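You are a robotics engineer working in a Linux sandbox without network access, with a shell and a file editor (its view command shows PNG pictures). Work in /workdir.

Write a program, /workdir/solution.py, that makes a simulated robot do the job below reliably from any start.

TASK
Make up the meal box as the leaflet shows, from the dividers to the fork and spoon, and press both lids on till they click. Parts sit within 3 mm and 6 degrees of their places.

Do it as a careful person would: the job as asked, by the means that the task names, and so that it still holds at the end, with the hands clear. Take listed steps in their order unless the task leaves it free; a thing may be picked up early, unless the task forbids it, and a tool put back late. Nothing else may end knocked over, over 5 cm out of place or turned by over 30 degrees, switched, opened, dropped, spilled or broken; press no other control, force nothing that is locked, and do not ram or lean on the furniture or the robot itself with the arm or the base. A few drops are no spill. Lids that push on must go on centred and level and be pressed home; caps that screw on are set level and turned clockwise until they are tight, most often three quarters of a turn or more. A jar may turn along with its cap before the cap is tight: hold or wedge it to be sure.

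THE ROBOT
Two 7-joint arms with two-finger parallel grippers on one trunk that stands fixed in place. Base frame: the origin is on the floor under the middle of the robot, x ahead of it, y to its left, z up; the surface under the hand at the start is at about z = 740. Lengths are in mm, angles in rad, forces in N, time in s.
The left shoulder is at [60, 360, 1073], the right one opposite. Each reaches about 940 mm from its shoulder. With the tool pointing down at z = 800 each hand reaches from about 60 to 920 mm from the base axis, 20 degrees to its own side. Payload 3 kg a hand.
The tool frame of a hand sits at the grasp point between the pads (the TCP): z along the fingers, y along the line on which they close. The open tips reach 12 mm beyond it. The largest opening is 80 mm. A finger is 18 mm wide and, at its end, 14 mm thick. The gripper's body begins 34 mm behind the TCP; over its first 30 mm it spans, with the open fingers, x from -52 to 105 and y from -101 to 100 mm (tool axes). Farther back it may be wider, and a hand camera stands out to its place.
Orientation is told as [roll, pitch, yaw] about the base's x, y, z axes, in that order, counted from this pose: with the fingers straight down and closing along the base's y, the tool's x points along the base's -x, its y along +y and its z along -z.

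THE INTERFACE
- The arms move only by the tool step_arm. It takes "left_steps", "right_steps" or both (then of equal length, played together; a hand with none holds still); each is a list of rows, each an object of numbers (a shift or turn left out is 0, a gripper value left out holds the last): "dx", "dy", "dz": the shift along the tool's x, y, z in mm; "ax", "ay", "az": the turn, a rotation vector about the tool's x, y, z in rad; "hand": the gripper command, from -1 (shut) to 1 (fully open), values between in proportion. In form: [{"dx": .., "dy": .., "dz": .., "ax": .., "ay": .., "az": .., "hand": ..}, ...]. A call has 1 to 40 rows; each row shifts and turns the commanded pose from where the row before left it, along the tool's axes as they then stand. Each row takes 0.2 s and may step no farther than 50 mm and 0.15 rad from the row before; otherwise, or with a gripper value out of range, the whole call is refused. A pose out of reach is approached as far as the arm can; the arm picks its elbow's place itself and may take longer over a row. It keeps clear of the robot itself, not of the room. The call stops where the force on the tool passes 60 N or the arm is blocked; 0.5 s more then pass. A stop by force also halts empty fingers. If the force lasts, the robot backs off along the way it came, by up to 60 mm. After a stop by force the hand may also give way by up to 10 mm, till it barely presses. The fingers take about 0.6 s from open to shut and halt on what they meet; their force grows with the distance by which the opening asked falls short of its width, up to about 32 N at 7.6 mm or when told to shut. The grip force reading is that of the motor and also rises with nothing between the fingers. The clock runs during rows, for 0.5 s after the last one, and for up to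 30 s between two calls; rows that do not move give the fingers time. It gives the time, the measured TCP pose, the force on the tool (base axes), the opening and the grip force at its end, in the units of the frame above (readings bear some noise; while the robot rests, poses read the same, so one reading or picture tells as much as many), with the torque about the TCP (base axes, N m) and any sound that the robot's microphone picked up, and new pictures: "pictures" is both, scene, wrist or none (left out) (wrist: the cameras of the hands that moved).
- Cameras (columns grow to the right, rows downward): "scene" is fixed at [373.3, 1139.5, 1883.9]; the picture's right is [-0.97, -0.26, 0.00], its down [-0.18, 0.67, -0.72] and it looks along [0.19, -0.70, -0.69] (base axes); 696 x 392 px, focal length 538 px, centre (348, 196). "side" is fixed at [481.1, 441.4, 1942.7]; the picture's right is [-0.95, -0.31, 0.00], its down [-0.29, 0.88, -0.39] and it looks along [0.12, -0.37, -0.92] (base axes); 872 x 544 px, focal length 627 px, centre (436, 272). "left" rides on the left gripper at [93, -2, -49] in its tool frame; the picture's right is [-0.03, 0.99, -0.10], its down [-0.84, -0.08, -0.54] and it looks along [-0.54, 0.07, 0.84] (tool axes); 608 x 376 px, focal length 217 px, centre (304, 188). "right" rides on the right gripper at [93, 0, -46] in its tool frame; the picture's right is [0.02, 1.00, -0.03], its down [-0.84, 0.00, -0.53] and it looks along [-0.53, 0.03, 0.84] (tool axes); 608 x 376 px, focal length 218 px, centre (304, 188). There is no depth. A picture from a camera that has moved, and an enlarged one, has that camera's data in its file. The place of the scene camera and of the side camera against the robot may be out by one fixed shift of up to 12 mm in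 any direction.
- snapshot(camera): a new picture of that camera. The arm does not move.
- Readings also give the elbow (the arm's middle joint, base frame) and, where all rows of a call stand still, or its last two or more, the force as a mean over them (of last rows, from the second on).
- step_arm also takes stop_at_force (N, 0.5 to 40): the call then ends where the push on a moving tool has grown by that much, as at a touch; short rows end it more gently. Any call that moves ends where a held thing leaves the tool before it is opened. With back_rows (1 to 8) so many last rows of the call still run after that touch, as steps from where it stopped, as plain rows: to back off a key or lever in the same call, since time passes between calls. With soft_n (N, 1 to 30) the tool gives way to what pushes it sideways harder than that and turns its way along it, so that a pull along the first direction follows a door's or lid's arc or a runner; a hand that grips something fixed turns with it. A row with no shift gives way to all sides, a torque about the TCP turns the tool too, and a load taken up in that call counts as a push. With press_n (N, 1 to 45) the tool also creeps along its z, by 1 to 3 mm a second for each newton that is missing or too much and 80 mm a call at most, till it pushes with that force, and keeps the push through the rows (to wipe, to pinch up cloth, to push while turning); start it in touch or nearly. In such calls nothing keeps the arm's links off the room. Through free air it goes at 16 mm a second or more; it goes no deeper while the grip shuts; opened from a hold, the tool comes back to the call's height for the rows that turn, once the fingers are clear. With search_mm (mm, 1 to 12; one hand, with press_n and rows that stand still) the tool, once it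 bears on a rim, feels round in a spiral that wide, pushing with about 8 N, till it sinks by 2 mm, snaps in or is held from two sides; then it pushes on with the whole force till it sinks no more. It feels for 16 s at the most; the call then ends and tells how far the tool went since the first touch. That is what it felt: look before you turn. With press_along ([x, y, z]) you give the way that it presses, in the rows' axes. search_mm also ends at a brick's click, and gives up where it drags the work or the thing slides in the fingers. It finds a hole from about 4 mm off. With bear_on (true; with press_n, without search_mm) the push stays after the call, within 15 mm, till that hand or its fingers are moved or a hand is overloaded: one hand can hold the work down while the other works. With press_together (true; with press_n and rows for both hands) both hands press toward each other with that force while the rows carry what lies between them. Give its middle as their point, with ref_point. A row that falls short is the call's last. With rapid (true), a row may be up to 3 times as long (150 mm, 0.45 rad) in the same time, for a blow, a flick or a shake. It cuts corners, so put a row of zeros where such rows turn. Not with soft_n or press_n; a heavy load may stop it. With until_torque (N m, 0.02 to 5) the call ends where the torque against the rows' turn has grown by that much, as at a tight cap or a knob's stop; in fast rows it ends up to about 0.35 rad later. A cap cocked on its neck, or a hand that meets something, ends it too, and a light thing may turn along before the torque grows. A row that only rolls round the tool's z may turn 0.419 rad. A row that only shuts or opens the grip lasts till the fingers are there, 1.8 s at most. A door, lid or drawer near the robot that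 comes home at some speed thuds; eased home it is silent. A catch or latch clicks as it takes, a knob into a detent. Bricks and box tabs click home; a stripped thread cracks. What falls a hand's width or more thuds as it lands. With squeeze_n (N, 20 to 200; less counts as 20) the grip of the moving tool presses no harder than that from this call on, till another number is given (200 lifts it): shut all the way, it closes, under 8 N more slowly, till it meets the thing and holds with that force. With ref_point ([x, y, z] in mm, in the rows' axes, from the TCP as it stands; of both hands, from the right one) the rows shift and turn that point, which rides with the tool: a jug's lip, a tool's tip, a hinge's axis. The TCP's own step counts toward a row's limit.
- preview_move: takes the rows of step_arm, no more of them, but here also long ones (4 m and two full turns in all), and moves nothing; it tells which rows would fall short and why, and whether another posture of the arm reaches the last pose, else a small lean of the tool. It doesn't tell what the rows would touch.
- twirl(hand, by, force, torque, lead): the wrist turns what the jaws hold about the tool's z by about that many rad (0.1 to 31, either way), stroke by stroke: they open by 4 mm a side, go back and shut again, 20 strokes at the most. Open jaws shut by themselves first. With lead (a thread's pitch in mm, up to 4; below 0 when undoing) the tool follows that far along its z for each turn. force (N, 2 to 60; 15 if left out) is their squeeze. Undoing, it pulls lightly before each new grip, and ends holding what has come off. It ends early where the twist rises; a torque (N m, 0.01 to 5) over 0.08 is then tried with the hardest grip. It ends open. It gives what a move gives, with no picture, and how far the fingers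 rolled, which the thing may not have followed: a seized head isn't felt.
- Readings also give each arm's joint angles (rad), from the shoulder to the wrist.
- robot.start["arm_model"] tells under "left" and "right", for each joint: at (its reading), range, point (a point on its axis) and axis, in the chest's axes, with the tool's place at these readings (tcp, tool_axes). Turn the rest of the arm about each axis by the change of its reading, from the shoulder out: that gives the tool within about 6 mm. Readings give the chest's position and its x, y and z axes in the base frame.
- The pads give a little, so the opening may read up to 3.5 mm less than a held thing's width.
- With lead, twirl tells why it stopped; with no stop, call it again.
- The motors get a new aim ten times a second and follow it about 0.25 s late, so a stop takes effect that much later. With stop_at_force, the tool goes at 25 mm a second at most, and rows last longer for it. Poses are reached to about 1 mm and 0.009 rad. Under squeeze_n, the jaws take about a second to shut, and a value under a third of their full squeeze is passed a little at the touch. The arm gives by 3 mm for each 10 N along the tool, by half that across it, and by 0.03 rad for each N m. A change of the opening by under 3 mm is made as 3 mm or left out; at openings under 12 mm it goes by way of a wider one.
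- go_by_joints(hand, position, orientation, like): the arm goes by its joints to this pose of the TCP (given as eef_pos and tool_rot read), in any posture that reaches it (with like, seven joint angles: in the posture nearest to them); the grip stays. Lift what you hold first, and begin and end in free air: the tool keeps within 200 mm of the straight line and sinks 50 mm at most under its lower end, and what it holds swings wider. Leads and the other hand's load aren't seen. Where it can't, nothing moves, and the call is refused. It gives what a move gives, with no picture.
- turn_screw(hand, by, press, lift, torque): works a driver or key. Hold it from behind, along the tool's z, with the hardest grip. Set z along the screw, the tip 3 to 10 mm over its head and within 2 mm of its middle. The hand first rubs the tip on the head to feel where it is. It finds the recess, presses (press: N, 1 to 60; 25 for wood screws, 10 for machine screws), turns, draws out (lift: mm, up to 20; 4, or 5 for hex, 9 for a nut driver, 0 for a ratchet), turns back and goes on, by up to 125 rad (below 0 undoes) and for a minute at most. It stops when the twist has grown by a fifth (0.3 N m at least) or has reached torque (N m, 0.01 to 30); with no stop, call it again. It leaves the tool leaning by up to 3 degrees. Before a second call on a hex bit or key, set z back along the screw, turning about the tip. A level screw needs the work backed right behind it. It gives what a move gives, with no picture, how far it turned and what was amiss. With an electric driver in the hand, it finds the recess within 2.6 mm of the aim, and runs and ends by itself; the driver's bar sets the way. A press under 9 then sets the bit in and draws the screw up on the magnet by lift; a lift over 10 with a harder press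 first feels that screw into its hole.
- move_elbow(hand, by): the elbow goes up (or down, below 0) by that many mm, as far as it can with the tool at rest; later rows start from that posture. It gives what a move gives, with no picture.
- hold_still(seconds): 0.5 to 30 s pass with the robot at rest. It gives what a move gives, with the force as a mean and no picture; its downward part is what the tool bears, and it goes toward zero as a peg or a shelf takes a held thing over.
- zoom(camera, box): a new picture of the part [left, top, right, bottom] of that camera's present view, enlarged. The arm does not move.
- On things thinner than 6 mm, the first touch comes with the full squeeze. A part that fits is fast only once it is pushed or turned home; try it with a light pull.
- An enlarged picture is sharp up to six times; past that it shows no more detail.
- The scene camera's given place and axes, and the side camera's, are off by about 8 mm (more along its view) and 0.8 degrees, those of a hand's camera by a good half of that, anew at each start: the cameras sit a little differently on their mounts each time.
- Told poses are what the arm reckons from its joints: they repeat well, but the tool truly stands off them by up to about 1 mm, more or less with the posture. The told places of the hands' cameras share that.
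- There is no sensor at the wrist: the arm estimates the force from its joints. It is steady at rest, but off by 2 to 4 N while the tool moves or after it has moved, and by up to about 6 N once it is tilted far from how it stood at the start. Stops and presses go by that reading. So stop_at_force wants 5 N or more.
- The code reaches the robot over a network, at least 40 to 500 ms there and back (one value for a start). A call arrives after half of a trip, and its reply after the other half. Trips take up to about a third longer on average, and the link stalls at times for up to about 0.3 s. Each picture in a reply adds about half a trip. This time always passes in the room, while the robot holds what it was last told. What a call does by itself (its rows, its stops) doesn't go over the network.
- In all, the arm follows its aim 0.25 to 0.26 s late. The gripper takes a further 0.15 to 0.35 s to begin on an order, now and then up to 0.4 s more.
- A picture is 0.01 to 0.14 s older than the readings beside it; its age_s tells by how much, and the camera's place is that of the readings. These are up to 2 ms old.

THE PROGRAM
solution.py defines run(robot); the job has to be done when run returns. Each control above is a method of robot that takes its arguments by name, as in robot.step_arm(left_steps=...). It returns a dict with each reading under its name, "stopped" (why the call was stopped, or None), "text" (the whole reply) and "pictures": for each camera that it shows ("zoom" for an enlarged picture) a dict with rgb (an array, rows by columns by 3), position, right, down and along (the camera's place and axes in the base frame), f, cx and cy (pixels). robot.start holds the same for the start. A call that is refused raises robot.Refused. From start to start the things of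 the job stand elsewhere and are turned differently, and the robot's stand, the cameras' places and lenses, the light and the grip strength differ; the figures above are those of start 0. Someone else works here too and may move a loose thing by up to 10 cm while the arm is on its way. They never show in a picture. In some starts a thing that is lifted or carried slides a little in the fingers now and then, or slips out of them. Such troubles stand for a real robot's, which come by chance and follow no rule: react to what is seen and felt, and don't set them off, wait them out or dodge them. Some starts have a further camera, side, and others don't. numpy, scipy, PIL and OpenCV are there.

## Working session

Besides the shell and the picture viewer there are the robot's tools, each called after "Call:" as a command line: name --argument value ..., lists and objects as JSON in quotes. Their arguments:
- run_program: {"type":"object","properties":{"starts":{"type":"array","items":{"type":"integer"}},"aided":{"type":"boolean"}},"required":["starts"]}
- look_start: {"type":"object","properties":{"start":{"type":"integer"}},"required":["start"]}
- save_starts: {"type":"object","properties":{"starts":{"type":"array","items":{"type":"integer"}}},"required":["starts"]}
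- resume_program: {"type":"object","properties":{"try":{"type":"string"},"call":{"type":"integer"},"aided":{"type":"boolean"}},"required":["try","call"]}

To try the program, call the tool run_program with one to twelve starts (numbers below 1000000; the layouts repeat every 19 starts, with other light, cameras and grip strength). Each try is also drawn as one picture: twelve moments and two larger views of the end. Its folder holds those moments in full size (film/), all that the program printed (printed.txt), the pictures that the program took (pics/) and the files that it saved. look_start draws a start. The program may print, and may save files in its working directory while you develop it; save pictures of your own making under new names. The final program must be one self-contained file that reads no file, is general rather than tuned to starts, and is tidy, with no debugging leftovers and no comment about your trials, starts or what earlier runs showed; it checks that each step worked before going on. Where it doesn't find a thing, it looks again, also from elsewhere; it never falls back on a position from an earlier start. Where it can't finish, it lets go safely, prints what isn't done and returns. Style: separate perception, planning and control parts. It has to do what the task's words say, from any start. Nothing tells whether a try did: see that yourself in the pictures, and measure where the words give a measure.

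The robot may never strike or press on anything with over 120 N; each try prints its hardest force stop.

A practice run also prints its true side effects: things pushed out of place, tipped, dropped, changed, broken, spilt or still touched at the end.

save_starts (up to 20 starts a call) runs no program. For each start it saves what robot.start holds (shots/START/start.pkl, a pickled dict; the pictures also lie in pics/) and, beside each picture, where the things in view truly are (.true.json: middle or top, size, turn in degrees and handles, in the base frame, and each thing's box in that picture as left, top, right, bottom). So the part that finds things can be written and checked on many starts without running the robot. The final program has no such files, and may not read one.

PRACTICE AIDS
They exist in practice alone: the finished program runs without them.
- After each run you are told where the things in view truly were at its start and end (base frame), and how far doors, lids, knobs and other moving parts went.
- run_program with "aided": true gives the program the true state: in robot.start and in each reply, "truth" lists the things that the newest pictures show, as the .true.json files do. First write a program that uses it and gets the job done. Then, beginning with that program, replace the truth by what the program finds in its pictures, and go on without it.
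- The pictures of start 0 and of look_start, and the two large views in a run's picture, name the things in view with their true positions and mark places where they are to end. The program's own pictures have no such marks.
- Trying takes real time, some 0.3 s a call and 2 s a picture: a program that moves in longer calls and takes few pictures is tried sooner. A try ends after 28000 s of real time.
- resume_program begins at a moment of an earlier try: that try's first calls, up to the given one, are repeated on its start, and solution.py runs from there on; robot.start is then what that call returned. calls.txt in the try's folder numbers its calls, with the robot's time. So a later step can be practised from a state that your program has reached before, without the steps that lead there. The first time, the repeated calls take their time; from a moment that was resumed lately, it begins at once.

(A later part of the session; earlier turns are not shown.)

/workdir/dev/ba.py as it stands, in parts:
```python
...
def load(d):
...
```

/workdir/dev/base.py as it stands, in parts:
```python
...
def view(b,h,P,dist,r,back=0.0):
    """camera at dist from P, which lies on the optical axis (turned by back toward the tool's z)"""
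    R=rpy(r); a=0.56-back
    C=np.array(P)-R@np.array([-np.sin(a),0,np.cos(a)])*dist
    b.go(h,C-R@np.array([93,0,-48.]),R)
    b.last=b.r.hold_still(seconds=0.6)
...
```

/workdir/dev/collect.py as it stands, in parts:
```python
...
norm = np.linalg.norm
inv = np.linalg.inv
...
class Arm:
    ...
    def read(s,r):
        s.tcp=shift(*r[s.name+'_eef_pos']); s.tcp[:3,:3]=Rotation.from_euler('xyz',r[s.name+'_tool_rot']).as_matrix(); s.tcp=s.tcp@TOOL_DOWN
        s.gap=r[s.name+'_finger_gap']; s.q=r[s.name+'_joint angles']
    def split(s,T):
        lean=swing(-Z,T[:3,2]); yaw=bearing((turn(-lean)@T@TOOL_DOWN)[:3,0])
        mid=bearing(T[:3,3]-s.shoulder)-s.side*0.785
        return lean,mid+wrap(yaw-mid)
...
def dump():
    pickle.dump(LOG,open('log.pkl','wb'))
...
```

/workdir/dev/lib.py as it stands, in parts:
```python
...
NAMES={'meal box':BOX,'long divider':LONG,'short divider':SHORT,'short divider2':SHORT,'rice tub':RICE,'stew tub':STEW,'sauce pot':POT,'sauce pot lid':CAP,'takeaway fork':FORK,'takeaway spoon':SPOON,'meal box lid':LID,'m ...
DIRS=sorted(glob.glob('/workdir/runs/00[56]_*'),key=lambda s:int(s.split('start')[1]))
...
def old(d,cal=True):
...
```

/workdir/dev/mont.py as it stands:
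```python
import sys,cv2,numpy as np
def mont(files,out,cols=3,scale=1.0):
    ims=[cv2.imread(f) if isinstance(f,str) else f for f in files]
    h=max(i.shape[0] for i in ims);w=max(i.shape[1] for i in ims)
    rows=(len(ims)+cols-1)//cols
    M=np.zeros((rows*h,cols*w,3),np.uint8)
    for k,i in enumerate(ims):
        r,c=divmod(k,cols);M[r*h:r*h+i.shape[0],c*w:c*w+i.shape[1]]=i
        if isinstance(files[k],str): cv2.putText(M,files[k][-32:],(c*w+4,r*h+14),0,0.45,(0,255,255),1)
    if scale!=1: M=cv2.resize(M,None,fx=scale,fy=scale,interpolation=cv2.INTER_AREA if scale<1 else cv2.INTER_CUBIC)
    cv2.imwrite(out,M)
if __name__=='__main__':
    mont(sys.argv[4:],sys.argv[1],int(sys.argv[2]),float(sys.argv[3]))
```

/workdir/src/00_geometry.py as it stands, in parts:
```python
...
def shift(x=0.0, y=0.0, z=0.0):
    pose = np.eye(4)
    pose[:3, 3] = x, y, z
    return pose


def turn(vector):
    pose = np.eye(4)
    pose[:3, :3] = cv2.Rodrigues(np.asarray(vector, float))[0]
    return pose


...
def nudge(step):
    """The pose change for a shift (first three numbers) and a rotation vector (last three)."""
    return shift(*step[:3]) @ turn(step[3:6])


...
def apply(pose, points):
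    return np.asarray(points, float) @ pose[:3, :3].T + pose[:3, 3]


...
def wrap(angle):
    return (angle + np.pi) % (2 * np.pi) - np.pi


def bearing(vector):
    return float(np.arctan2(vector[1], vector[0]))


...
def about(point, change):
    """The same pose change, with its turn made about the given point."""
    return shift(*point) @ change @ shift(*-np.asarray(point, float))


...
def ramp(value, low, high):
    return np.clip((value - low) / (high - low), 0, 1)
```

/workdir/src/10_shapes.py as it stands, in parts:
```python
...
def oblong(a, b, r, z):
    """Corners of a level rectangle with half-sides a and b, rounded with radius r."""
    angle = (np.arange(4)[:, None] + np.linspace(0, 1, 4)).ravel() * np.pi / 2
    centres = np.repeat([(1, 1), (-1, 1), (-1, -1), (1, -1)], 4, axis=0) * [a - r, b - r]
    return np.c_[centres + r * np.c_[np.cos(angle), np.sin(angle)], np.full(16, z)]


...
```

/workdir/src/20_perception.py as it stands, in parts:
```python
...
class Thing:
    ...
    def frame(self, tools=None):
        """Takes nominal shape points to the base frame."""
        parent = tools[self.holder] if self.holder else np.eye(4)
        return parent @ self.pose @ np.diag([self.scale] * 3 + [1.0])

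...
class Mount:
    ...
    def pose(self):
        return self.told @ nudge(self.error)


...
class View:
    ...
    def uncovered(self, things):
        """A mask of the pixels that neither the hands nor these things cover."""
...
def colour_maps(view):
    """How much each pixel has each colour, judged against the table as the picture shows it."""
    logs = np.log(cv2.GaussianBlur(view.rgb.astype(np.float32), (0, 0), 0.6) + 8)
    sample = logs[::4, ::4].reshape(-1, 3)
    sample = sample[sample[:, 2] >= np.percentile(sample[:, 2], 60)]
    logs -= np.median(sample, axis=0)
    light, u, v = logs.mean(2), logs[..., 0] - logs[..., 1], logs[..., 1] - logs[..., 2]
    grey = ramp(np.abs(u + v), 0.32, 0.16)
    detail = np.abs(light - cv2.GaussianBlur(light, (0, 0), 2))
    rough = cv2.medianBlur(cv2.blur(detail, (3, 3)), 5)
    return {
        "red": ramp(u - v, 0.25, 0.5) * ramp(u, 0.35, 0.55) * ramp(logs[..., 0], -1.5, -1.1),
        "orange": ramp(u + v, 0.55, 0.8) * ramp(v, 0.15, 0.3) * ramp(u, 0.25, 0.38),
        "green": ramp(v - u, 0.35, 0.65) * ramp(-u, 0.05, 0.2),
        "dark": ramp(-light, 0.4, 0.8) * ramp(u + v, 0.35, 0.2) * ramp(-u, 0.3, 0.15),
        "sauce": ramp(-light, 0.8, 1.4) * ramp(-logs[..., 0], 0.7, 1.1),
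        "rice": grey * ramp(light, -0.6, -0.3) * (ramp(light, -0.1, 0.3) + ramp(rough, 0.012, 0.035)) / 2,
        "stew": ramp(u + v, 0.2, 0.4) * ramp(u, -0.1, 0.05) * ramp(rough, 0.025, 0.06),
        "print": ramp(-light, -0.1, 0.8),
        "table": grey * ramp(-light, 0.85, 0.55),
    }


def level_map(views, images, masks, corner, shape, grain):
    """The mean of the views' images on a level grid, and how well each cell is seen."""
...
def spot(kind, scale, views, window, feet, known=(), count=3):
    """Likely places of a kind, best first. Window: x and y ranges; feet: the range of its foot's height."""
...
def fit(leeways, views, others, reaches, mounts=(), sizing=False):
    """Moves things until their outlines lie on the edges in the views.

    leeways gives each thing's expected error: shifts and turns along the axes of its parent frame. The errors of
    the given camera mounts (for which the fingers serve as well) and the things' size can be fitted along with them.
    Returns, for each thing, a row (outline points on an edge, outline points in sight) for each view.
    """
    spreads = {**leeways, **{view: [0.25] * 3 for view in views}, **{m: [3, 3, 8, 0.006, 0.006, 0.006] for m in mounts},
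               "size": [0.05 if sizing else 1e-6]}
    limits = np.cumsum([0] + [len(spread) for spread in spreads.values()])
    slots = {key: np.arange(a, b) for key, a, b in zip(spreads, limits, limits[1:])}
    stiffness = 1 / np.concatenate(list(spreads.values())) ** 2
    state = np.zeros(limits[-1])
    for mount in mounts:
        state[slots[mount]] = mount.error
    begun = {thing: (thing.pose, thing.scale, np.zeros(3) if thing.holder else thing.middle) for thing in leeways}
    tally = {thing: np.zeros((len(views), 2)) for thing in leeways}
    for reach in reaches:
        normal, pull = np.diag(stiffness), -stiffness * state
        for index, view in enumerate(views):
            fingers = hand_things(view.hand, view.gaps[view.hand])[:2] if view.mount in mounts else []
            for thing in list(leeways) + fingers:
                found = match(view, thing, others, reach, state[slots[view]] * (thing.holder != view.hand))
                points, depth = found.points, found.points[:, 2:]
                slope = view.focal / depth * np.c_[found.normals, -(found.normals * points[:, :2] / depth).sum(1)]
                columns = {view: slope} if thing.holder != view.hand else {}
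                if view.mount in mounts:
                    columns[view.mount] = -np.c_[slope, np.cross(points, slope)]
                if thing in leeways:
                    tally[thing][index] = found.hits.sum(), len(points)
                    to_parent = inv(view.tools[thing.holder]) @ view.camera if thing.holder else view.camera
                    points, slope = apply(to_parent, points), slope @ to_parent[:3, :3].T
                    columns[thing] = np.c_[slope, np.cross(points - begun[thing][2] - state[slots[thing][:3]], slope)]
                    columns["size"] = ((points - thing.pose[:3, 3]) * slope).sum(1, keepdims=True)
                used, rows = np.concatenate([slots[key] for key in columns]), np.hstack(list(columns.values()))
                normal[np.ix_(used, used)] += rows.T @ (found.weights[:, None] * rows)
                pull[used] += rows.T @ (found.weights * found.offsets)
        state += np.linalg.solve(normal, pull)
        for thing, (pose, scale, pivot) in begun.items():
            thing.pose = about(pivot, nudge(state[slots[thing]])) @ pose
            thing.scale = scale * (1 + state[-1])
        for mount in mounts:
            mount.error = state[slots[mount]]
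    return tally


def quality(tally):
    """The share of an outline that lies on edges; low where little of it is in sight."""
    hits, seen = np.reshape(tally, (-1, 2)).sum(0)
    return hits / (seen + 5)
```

```bash
cd /workdir; cat >> src/20_perception.py <<'E'


# ---- What is known of the table ------------------------------------------------------

LOOSE = (10, 10, 10, 0.15, 0.15, 0.2)           # leeways: of a thing that may lie askew,
STANDING = (10, 10, 0.3, 0.002, 0.002, 0.2)     # of one that stands flat on the table,
GRIPPED = (4, 0.5, 4, 0.03, 0.1, 0.02)          # and of one between the fingers
COARSE = (7, 5, 4, 3, 2, 1.5, 1, 0.7)
FINE = (3, 2, 1.5, 1, 0.7, 0.7)


def identify(kind, scale, views, window, feet, known):
    """The thing of this kind that fits the views best, or None if nothing fits well enough."""
    best, best_merit = None, 0.8
    for score, thing in spot(kind, scale, views, window, feet, known):
        merit = score + quality(fit({thing: LOOSE}, views, known, COARSE)[thing])
        if merit > best_merit:
            best, best_merit = thing, merit
    return best


def identify_box(views, window, feet):
    """The box, with its size and the height of its foot; the ring tells which way round it stands."""
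    best, best_merit = None, 0.4
    for _, guess in spot(BOX, 1.0, views, window, feet, count=1):
        for quarter in range(4):
            box = Thing(BOX, guess.pose @ turn(Z * quarter * np.pi / 2))
            merit = quality(fit({box: (20, 20, 20, 1e-4, 1e-4, 0.3)}, views, [], (16, 12, 9) + COARSE, sizing=True)[box])
            if merit > best_merit:
                best, best_merit = box, merit
    return best


def calibrate(box, views, mounts):
    """Finds the cameras' true places on the hands, and the box's place and size, from views of box and fingers."""
    fit({box: (20, 20, 20, 1e-4, 1e-4, 0.3)}, views, [], (5, 4, 3) + FINE, mounts, sizing=True)
E
cat > dev/t_id.py <<'E'
from lib import *
import warnings
res={}
for d in DIRS[int(sys.argv[1])::int(sys.argv[2])]:
    vs,mounts,th,s0=old(d); ref={h:m.error for h,m in mounts.items()}
    for m in mounts.values(): m.error=np.zeros(6)
    t0=time.time(); out=d.split('start')[1]+':'
    fv=[v for v in vs if v.tag in('f80','f20')]
    fit({},fv,[],(8,8,5,5,3,2,1),list(mounts.values()))
    W=((440,1040),(-660,720))
    box=identify_box(vs[:8],W,(722,758))
    if box is None: print(out,'no box');continue
    calibrate(box,vs[:8]+fv+[v for v in vs if v.tag=='meal box'],list(mounts.values()))
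    s=box.scale;z=box.pose[2,3]
    out+=f" box {box.middle-th['meal box']['centre']} {np.degrees(wrap(bearing(box.pose[:3,0])-np.radians(th['meal box']['yaw']))):.1f} s {s-s0:.4f} m {[float(np.abs(mounts[h].error-ref[h])[:3].max().round(1)) for h in ref]} {time.time()-t0:.0f}s\n"
    known=[box]
    for n,k in NAMES.items():
        if k in(BOX,LEAFLET): continue
        t=identify(k,s,vs[:8],W,(z-1,z+20),known)
        if t is None: out+=f' |{k.name[:5]} NONE';continue
        ts=[q for m,q in th.items() if m.rstrip('2')==n.rstrip('2')]
        q=quality(fit({t:LOOSE},vs[:8],known,[.7])[t]); known.append(t)
        out+=f' |{k.name[:5]} %.1f q%.2f'%(min(norm(t.middle-q['centre']) for q in ts),q)
    res[d]=([(t.kind.name,t.pose,t.scale) for t in known],{h:m.error for h,m in mounts.items()})
    print(out,'%.0fs'%(time.time()-t0),flush=True)
pickle.dump(res,open(f'id{sys.argv[1]}.pkl','wb'))
E
cd dev; (python3 t_id.py 0 2 & python3 t_id.py 1 2; wait)
```

```text
1: box [-1.3  -1.08  0.67] 0.1 s 0.0000 m [0.4, 0.5] 2s
 |long  1.9 q0.82 |short 0.9 q0.78 |short 2.7 q0.70 |rice  1.6 q0.74 |stew  1.3 q0.81 |sauce 2.6 q0.93 |pot l 2.4 q0.72 |fork 0.9 q0.77 |spoon 1.0 q0.95 |box l 2.3 q0.70 11s
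0: box [-0.09  0.68 -0.8 ] 0.1 s 0.0009 m [0.5, 0.5] 2s
 |long  2.6 q0.78 |short 3.2 q0.89 |short 0.8 q0.81 |rice  1.4 q0.65 |stew  1.2 q0.80 |sauce 2.3 q0.94 |pot l 1.8 q0.74 |fork 2.9 q0.73 |spoon 1.5 q0.93 |box l 3.8 q0.93 11s
3: box [-0.82 -0.    0.16] -0.4 s 0.0004 m [0.4, 0.4] 2s
 |long  0.7 q0.82 |short 4.4 q0.83 |short 1.0 q0.78 |rice  0.5 q0.75 |stew  0.8 q0.92 |sauce 1.0 q0.87 |pot l 15.5 q0.61 |fork 1.0 q0.70 |spoon 0.8 q0.91 |box l 2.8 q0.66 12s
2: box [ 0.12  0.33 -0.39] -0.2 s 0.0007 m [0.5, 0.4] 2s
 |long  1.8 q0.89 |short 0.8 q0.81 |short 1.1 q0.73 |rice  1.2 q0.85 |stew  3.0 q0.83 |sauce 2.1 q0.93 |pot l 1.0 q0.88 |fork 1.0 q0.71 |spoon 0.7 q0.93 |box l 3.4 q0.71 12s
5: box [-0.12  0.39 -0.55] 0.1 s 0.0007 m [0.4, 0.4] 2s
 |long  0.6 q0.89 |short 0.4 q0.92 |short 1.1 q0.86 |rice  0.3 q0.73 |stew  1.1 q0.83 |sauce 1.3 q0.94 |pot l 0.8 q0.89 |fork 3.8 q0.49 |spoon 1.1 q0.91 |box l 3.2 q0.71 10s
4: box [-0.09 -0.63 -0.65] -0.4 s 0.0006 m [0.5, 0.5] 2s
 |long  1.2 q0.92 |short 1.1 q0.83 |short 3.4 q0.69 |rice  1.0 q0.66 |stew  0.4 q0.90 |sauce 1.1 q0.93 |pot l 1.1 q0.73 |fork 1.4 q0.67 |spoon 1.3 q0.89 |box l 2.3 q0.72 10s
7: box [-0.34  0.51 -0.51] 0.2 s 0.0002 m [0.4, 0.5] 2s
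 |long  1.5 q0.91 |short 1.5 q0.85 |short 2.2 q0.58 |rice  0.3 q0.69 |stew  0.3 q0.90 |sauce 1.4 q0.91 |pot l 0.5 q0.87 |fork 0.8 q0.73 |spoon 0.4 q0.84 |box l 3.5 q0.92 10s
6: box [-0.27  0.26  0.12] 0.3 s 0.0007 m [0.4, 0.5] 2s
 |long  2.0 q0.77 |short 0.5 q0.87 |short 3.0 q0.67 |rice  6.7 q0.40 |stew  0.4 q0.95 |sauce 2.9 q0.38 |pot l 0.8 q0.83 |fork 1.5 q0.69 |spoon 0.8 q0.94 |box l 2.9 q0.73 11s
9: box [-0.19  0.17 -0.31] 0.4 s 0.0011 m [0.5, 0.5] 2s
 |long  0.8 q0.72 |short 2.1 q0.84 |short 3.2 q0.68 |rice  1.0 q0.63 |stew  0.6 q0.78 |sauce 1.5 q0.78 |pot l 0.6 q0.90 |fork 1.0 q0.64 |spoon 0.7 q0.93 |box l 2.1 q0.75 11s
8: no box
10: box [-0.18 -0.95 -0.04] 0.1 s -0.0010 m [0.5, 0.4] 2s
 |long  0.9 q0.71 |short 1.3 q0.80 |short 3.3 q0.69 |rice  1.1 q0.77 |stew  2.5 q0.60 |sauce 1.6 q0.85 |pot l 1.8 q0.84 |fork 1.0 q0.68 |spoon 2.0 q0.71 |box l 1.8 q0.68 11s
11: box [-0.   -0.18 -0.63] -0.4 s 0.0008 m [0.5, 0.5] 2s
 |long  1.2 q0.86 |short 0.9 q0.73 |short 1.0 q0.67 |rice  0.5 q0.74 |stew  0.9 q0.86 |sauce 1.6 q0.94 |pot l 1.8 q0.76 |fork 0.8 q0.65 |spoon 8.8 q0.56 |box l 1.7 q0.81 11s
12: box [ 0.49 -0.47 -0.6 ] -0.2 s 0.0007 m [0.5, 0.6] 2s
 |long  0.8 q0.73 |short 0.6 q0.67 |short 5.0 q0.57 |rice  0.9 q0.78 |stew  0.8 q0.81 |sauce 2.0 q0.93 |pot l 2.5 q0.74 |fork 1.0 q0.70 |spoon 1.0 q0.93 |box l 2.6 q0.68 11s
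16: no box
14: box [-0.33  0.53  0.24] -0.3 s 0.0002 m [0.4, 0.4] 2s
 |long  0.6 q0.77 |short 1.4 q0.80 |short 3.4 q0.60 |rice  0.3 q0.59 |stew  0.8 q0.76 |sauce 3.6 q0.77 |pot l 0.1 q0.77 |fork 1.9 q0.69 |spoon 0.9 q0.96 |box l 2.0 q0.70 10s
17: box [ 0.    0.07 -0.16] 0.3 s 0.0005 m [0.5, 0.4] 2s
 |long  48.1 q0.57 |short 1.3 q0.72 |short 0.5 q0.72 |rice  1.0 q0.61 |stew  1.0 q0.68 |sauce 2.2 q0.92 |pot l 0.7 q0.81 |fork 0.7 q0.66 |spoon 1.0 q0.96 |box l 3.8 q0.87 10s
```

```bash
cd /workdir; python3 - <<'E'
p='/workdir/src/20_perception.py'; s=open(p).read()
s=s.replace("""    leeways gives each thing's expected error: shifts and turns along the axes of its parent frame. The errors of
""","""    leeways gives each thing's expected error: shifts and turns along its axes, or its holder's. The errors of
""")
s=s.replace("""    begun = {thing: (thing.pose, thing.scale, np.zeros(3) if thing.holder else thing.middle) for thing in leeways}
""","""    begun = {thing: (thing.pose, thing.scale) for thing in leeways}
    pivots = {t: np.eye(4) if t.holder else shift(*(t.middle - t.pose[:3, 3])) @ t.pose for t in leeways}
""")
s=s.replace("""                    to_parent = inv(view.tools[thing.holder]) @ view.camera if thing.holder else view.camera
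                    points, slope = apply(to_parent, points), slope @ to_parent[:3, :3].T
                    columns[thing] = np.c_[slope, np.cross(points - begun[thing][2] - state[slots[thing][:3]], slope)]
                    columns["size"] = ((points - thing.pose[:3, 3]) * slope).sum(1, keepdims=True)
""","""                    origin = (inv(view.camera) @ thing.frame(view.tools))[:3, 3]
                    columns["size"] = ((points - origin) * slope).sum(1, keepdims=True)
                    to_pivot = inv(view.tools.get(thing.holder, np.eye(4)) @ pivots[thing]) @ view.camera
                    levers, slope = apply(to_pivot, points) - state[slots[thing][:3]], slope @ to_pivot[:3, :3].T
                    columns[thing] = np.c_[slope, np.cross(levers, slope)]
""")
s=s.replace("""        for thing, (pose, scale, pivot) in begun.items():
            thing.pose = about(pivot, nudge(state[slots[thing]])) @ pose
""","""        for thing, (pose, scale) in begun.items():
            thing.pose = pivots[thing] @ nudge(state[slots[thing]]) @ inv(pivots[thing]) @ pose
""")
s=s.replace("""        "table": grey * ramp(-light, 0.85, 0.55),
""","""        "table": ramp(np.abs(u + v), 0.25, 0.12) * ramp(-light, 0.8, 0.5),
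        "board": ramp(u + v, 0.12, 0.25),
""")
a=s.index("# ---- What is known of the table")
s=s[:a]+'''# ---- What is known of the table ------------------------------------------------------

COARSE = (7, 5, 4, 3, 2, 1.5, 1, 0.7)           # how far from an outline its edges are sought, round by round
FINE = (3, 2, 1.5, 1, 0.7, 0.7)


def leeway(thing):
    """How far the thing's pose may be off: shifts and turns."""
    if thing.holder:
        return 5, 0.5, 5, 0.03, 0.15, 0.02
    if thing.kind is BOX:
        return 10, 10, 0.1, 1e-4, 1e-4, 0.2
    return 10, 10, 10, 0.015 if thing.kind in (LONG, SHORT, LID) else 0.2, 0.2, 0.2


def refine(thing, views, others, reaches=COARSE):
    return fit({thing: leeway(thing)}, views, others, reaches)[thing]


def refine_from(thing, poses, views, others, enough=0.75):
    """Fits the thing from several first guesses, keeps the best fit and returns its quality."""
    best, best_pose = -1.0, None
    for pose in poses:
        thing.pose = pose
        merit = quality(refine(thing, views, others))
        if merit > best + 0.02:
            best, best_pose = merit, thing.pose
        if best > enough:
            break
    thing.pose = best_pose
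    return best


def tilted_guesses(thing):
    """The thing's pose, and the same as if it lay on a board's edge."""
    angle = min(0.25, 12 / thing.radius)
    axes = [sign * thing.pose[:3, k] for k in (1, 0) if leeway(thing)[3 + k] > 0.1 for sign in (1, -1)]
    return [thing.pose] + [about(thing.middle, turn(axis * angle)) @ thing.pose for axis in axes]


class World:
    """The things on the table, the table's height, and maps of the bare table and of the boards on it."""
    WINDOW = ((420, 1060), (-720, 760))
    GRAIN = 2.5

    def __init__(self):
        self.things = []
        self.box = self.table = self.scale = self.bare = self.boards = None

    def find_box(self, views, feet):
        """Finds the box, and with it the table's height and the set's size; the ring tells its way round."""
        best = 0.4
        guesses = [spot(BOX, scale, views, self.WINDOW, feet, count=1) for scale in (0.94, 1.0, 1.06)]
        for (_, guess), quarter in itertools.product(sum(guesses, []), range(4)):
            box = replace(guess, pose=guess.pose @ turn(Z * quarter * np.pi / 2))
            tally = fit({box: (20, 20, 20, 1e-4, 1e-4, 0.3)}, views, [], (20, 16, 12, 9) + COARSE, sizing=True)
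            if quality(tally[box]) > best:
                best, self.box, self.things = quality(tally[box]), box, [box]
                self.table, self.scale = box.pose[2, 3], box.scale
        return self.box

    def calibrate(self, views, mounts):
        """Finds the cameras' true places on the hands, from views of the box and of the fingers."""
        fit({self.box: (20, 20, 20, 1e-4, 1e-4, 0.3)}, views, self.things, (5, 4) + FINE, mounts, sizing=True)
        self.table, self.scale = self.box.pose[2, 3], self.box.scale

    def find_leaflet(self, views):
        places = spot(LEAFLET, 1.0, views, ((950, 1350), (-600, 600)), (self.table, self.table), self.things, count=1)
        self.things += [leaflet for score, leaflet in places if score > 0.35]

    def identify(self, kind, views, window=WINDOW, apart_from=(), highest=20):
        """The thing of this kind that fits the views best, not counting those known; None if none fits."""
        known = [thing for thing in self.things if thing not in apart_from]
        best, best_merit = None, 0.85
        for score, thing in spot(kind, self.scale, views, window, (self.table - 1, self.table + highest), known):
            if score + 1 > best_merit + 0.1:
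                merit = score + refine_from(thing, tilted_guesses(thing), views, known)
                if merit > best_merit:
                    best, best_merit = thing, merit
        return best

    def map_ground(self, views):
        (x0, x1), (y0, y1) = self.WINDOW
        shape = int((x1 - x0) / self.GRAIN), int((y1 - y0) / self.GRAIN)
        masks = [view.uncovered(self.things) for view in views]

        def area(colour, height):
            images = [colour_maps(view)[colour] for view in views]
            mean, seen = level_map(views, images, masks, (x0, y0, self.table + height), shape, self.GRAIN)
            total, weight = (sum(share * cv2.GaussianBlur(layer, (0, 0), sigma) for sigma, share in ((0.8, 1), (5, 0.01)))
                             for layer in (mean * seen, seen))
            return (total > 0.55 * weight + 1e-7).astype(np.uint8)

        bare, self.boards = area("table", 0), area("board", BOARD_Z)
        foot = self.cells(apply(self.box.frame(), oblong(BOX_X + 8, BOX_Y + 8, 10, 0)))
        under_box = cv2.fillConvexPoly(np.zeros(shape, np.uint8), np.c_[foot[::-1]].astype(np.int32), 1)
        bare = cv2.morphologyEx(bare | under_box, cv2.MORPH_CLOSE, np.ones((5, 5), np.uint8))
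        self.boards[cv2.erode(under_box, np.ones((7, 7), np.uint8)) > 0] = 0
        self.bare = bare & (1 - self.boards)

    def cells(self, points):
        """Indices into the maps for points of the base frame."""
        return tuple(np.clip(np.round((points[..., k] - low) / self.GRAIN), 0, (high - low) // self.GRAIN - 1).astype(int)
                     for k, (low, high) in enumerate(self.WINDOW))

    def ground(self, points):
        return self.table + BOARD_Z * self.boards[self.cells(points)]
'''
open(p,'w').write(s)
E
cat > dev/t_id.py <<'E'
from lib import *
res={}
for d in DIRS[int(sys.argv[1])::int(sys.argv[2])]:
    vs,mounts,th,s0=old(d)
    for m in mounts.values(): m.error=np.zeros(6)
    t0=time.time(); out=d.split('start')[1]+':'
    fv=[v for v in vs if v.tag in('f80','f20')]
    fit({},fv,[],(8,8,5,5,3,2,1),list(mounts.values()))
    w=World(); box=w.find_box(vs[:8],(722,758))
    if box is None: print(out,'no box');continue
    w.calibrate(vs[:8]+fv+[v for v in vs if v.tag=='meal box'],list(mounts.values()))
    out+=f" box {norm(box.middle-th['meal box']['centre']):.1f} {np.degrees(wrap(bearing(box.pose[:3,0])-np.radians(th['meal box']['yaw']))):.1f}"
    for n,k in NAMES.items():
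        if k in(BOX,LEAFLET): continue
        t=w.identify(k,vs[:8])
        if t is None: out+=f' |{k.name[:5]} NONE';continue
        ts=[q for m,q in th.items() if m.rstrip('2')==n.rstrip('2')]
        w.things.append(t)
        out+=f' |{k.name[:2]} %.1f'%(min(norm(t.middle-q['centre']) for q in ts))
    w.find_leaflet(vs[:8]); w.map_ground(vs[:8])
    res[d]=([(t.kind.name,t.pose,t.scale) for t in w.things],{h:m.error for h,m in mounts.items()},w.bare,w.boards)
    print(out,'%.0fs'%(time.time()-t0),flush=True)
pickle.dump(res,open(f'id{sys.argv[1]}.pkl','wb'))
E
cat >> dev/lib.py <<'E'
KINDS={k.name:k for k in NAMES.values()}
def mkworld(things,bare,boards):
    w=World(); w.things=[Thing(KINDS[t[0]],*t[1:]) for t in things]; w.box=w.things[0]; w.table=w.box.pose[2,3]; w.scale=w.box.scale; w.bare=bare; w.boards=boards; return w
def oldworlds():
    r={**pickle.load(open('/workdir/dev/id0.pkl','rb')),**pickle.load(open('/workdir/dev/id1.pkl','rb'))}
    return {int(d.split('start')[1]):mkworld(r[d][0],*r[d][2:]) for d in DIRS if d in r}
def topview(w,extra=(),label=''):
    im=np.zeros(w.bare.shape+(3,),np.uint8); im[w.bare>0]=170; im[w.boards>0]=(60,110,150)
    for t,c in [(t,(0,0,255)) for t in w.things if not t.holder]+[(t,(255,0,0)) for t in extra]:
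        for p in t.kind.body.pieces: cv2.polylines(im,[cv2.convexHull(np.c_[w.cells(apply(t.frame(),p))[::-1]].astype(np.int32))],True,c)
    im=im[::-1,::-1].copy(); cv2.putText(im,str(label),(5,20),0,.7,(0,255,255),2); return im
E
cd dev; (python3 t_id.py 0 2 & python3 t_id.py 1 2; wait); python3 -c "
from lib import *
mont([topview(w,label=i) for i,w in oldworlds().items()],'../view/a.png',4,.7)"
```

```text
1: box 1.8 0.1 |lo 2.1 |sh 0.8 |sh 1.3 |ri 1.6 |st 1.4 |sa 2.7 |po 2.6 |fo 0.9 |sp 1.1 |bo 1.5 18s
0: box 1.1 0.1 |lo 2.4 |sh 0.8 |sh 1.5 |ri 1.5 |st 2.4 |sa 2.3 |po 1.9 |fo 2.8 |sp 1.6 |bo 2.9 18s
3: box 0.8 -0.4 |lo 0.6 |sh 0.5 |sh 1.2 |ri 0.6 |st 0.7 |sa 0.8 |po 10.2 |fo 1.0 |sp 0.8 |bo 2.0 17s
2: box 0.5 -0.2 |lo 1.9 |sh 1.3 |sh 0.6 |ri 1.2 |st 3.1 |sa 2.1 |po 0.9 |fo 1.0 |sp 0.7 |bo 1.9 17s
5: box 0.7 0.1 |lo 0.4 |sh 1.0 |sh 0.4 |ri 0.3 |st 1.1 |sa 1.3 |po 0.8 |fo 3.9 |sp 1.1 |bo 1.8 15s
4: box 0.9 -0.4 |lo 1.5 |sh 0.7 |sh 2.0 |ri 1.6 |st 0.8 |sa 1.0 |po 1.1 |fo 1.5 |sp 1.3 |bo 2.6 17s
7: box 0.8 0.2 |lo 1.7 |sh 1.6 |sh 1.1 |ri 0.3 |st 0.4 |sa 1.2 |po 0.5 |fo 0.9 |sp 0.5 |bo 2.0 17s
6: box 0.4 0.3 |lo 1.8 |sh 0.5 |sh 1.6 |ri 1.1 |st 0.5 |sa 1.4 |po 2.1 |fo 1.5 |sp 0.8 |bo 2.0 17s
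9: box 0.4 0.4 |lo 0.7 |sh 1.8 |sh 2.5 |ri 1.0 |st 0.8 |sa 1.6 |po 0.6 |fo 1.0 |sp 0.7 |bo 2.1 17s
8: box 1.0 0.5 |lo 1.2 |sh 1.8 |sh 1.7 |ri 0.3 |st 1.1 |sa 1.1 |po 1.0 |fo 3.2 |sp 3.1 |bo 2.6 19s
11: box 0.7 -0.4 |lo 1.0 |sh 0.9 |sh 0.6 |ri 0.5 |st 0.8 |sa 1.6 |po 1.6 |fo 0.8 |sp 1.2 |bo 1.7 16s
10: box 1.0 0.1 |lo 0.7 |sh 1.4 |sh 1.6 |ri 1.2 |st 1.6 |sa 1.4 |po 2.3 |fo 1.1 |sp 2.0 |bo 1.8 16s
14: box 0.7 -0.3 |lo 3.6 |sh 1.2 |sh 1.7 |ri 0.3 |st 1.6 |sa 1.8 |po 0.1 |fo 1.8 |sp 0.9 |bo 1.2 17s
12: box 0.9 -0.2 |lo 0.7 |sh 0.6 |sh 6.1 |ri 1.1 |st 0.8 |sa 2.1 |po 1.1 |fo 0.5 |sp 1.0 |bo 1.1 17s
16: no box
17: box 0.2 0.3 |lo 47.7 |sh 1.1 |sh 0.3 |ri 1.1 |st 1.9 |sa 2.3 |po 0.6 |fo 0.7 |sp 1.0 |bo 2.2 16s
```

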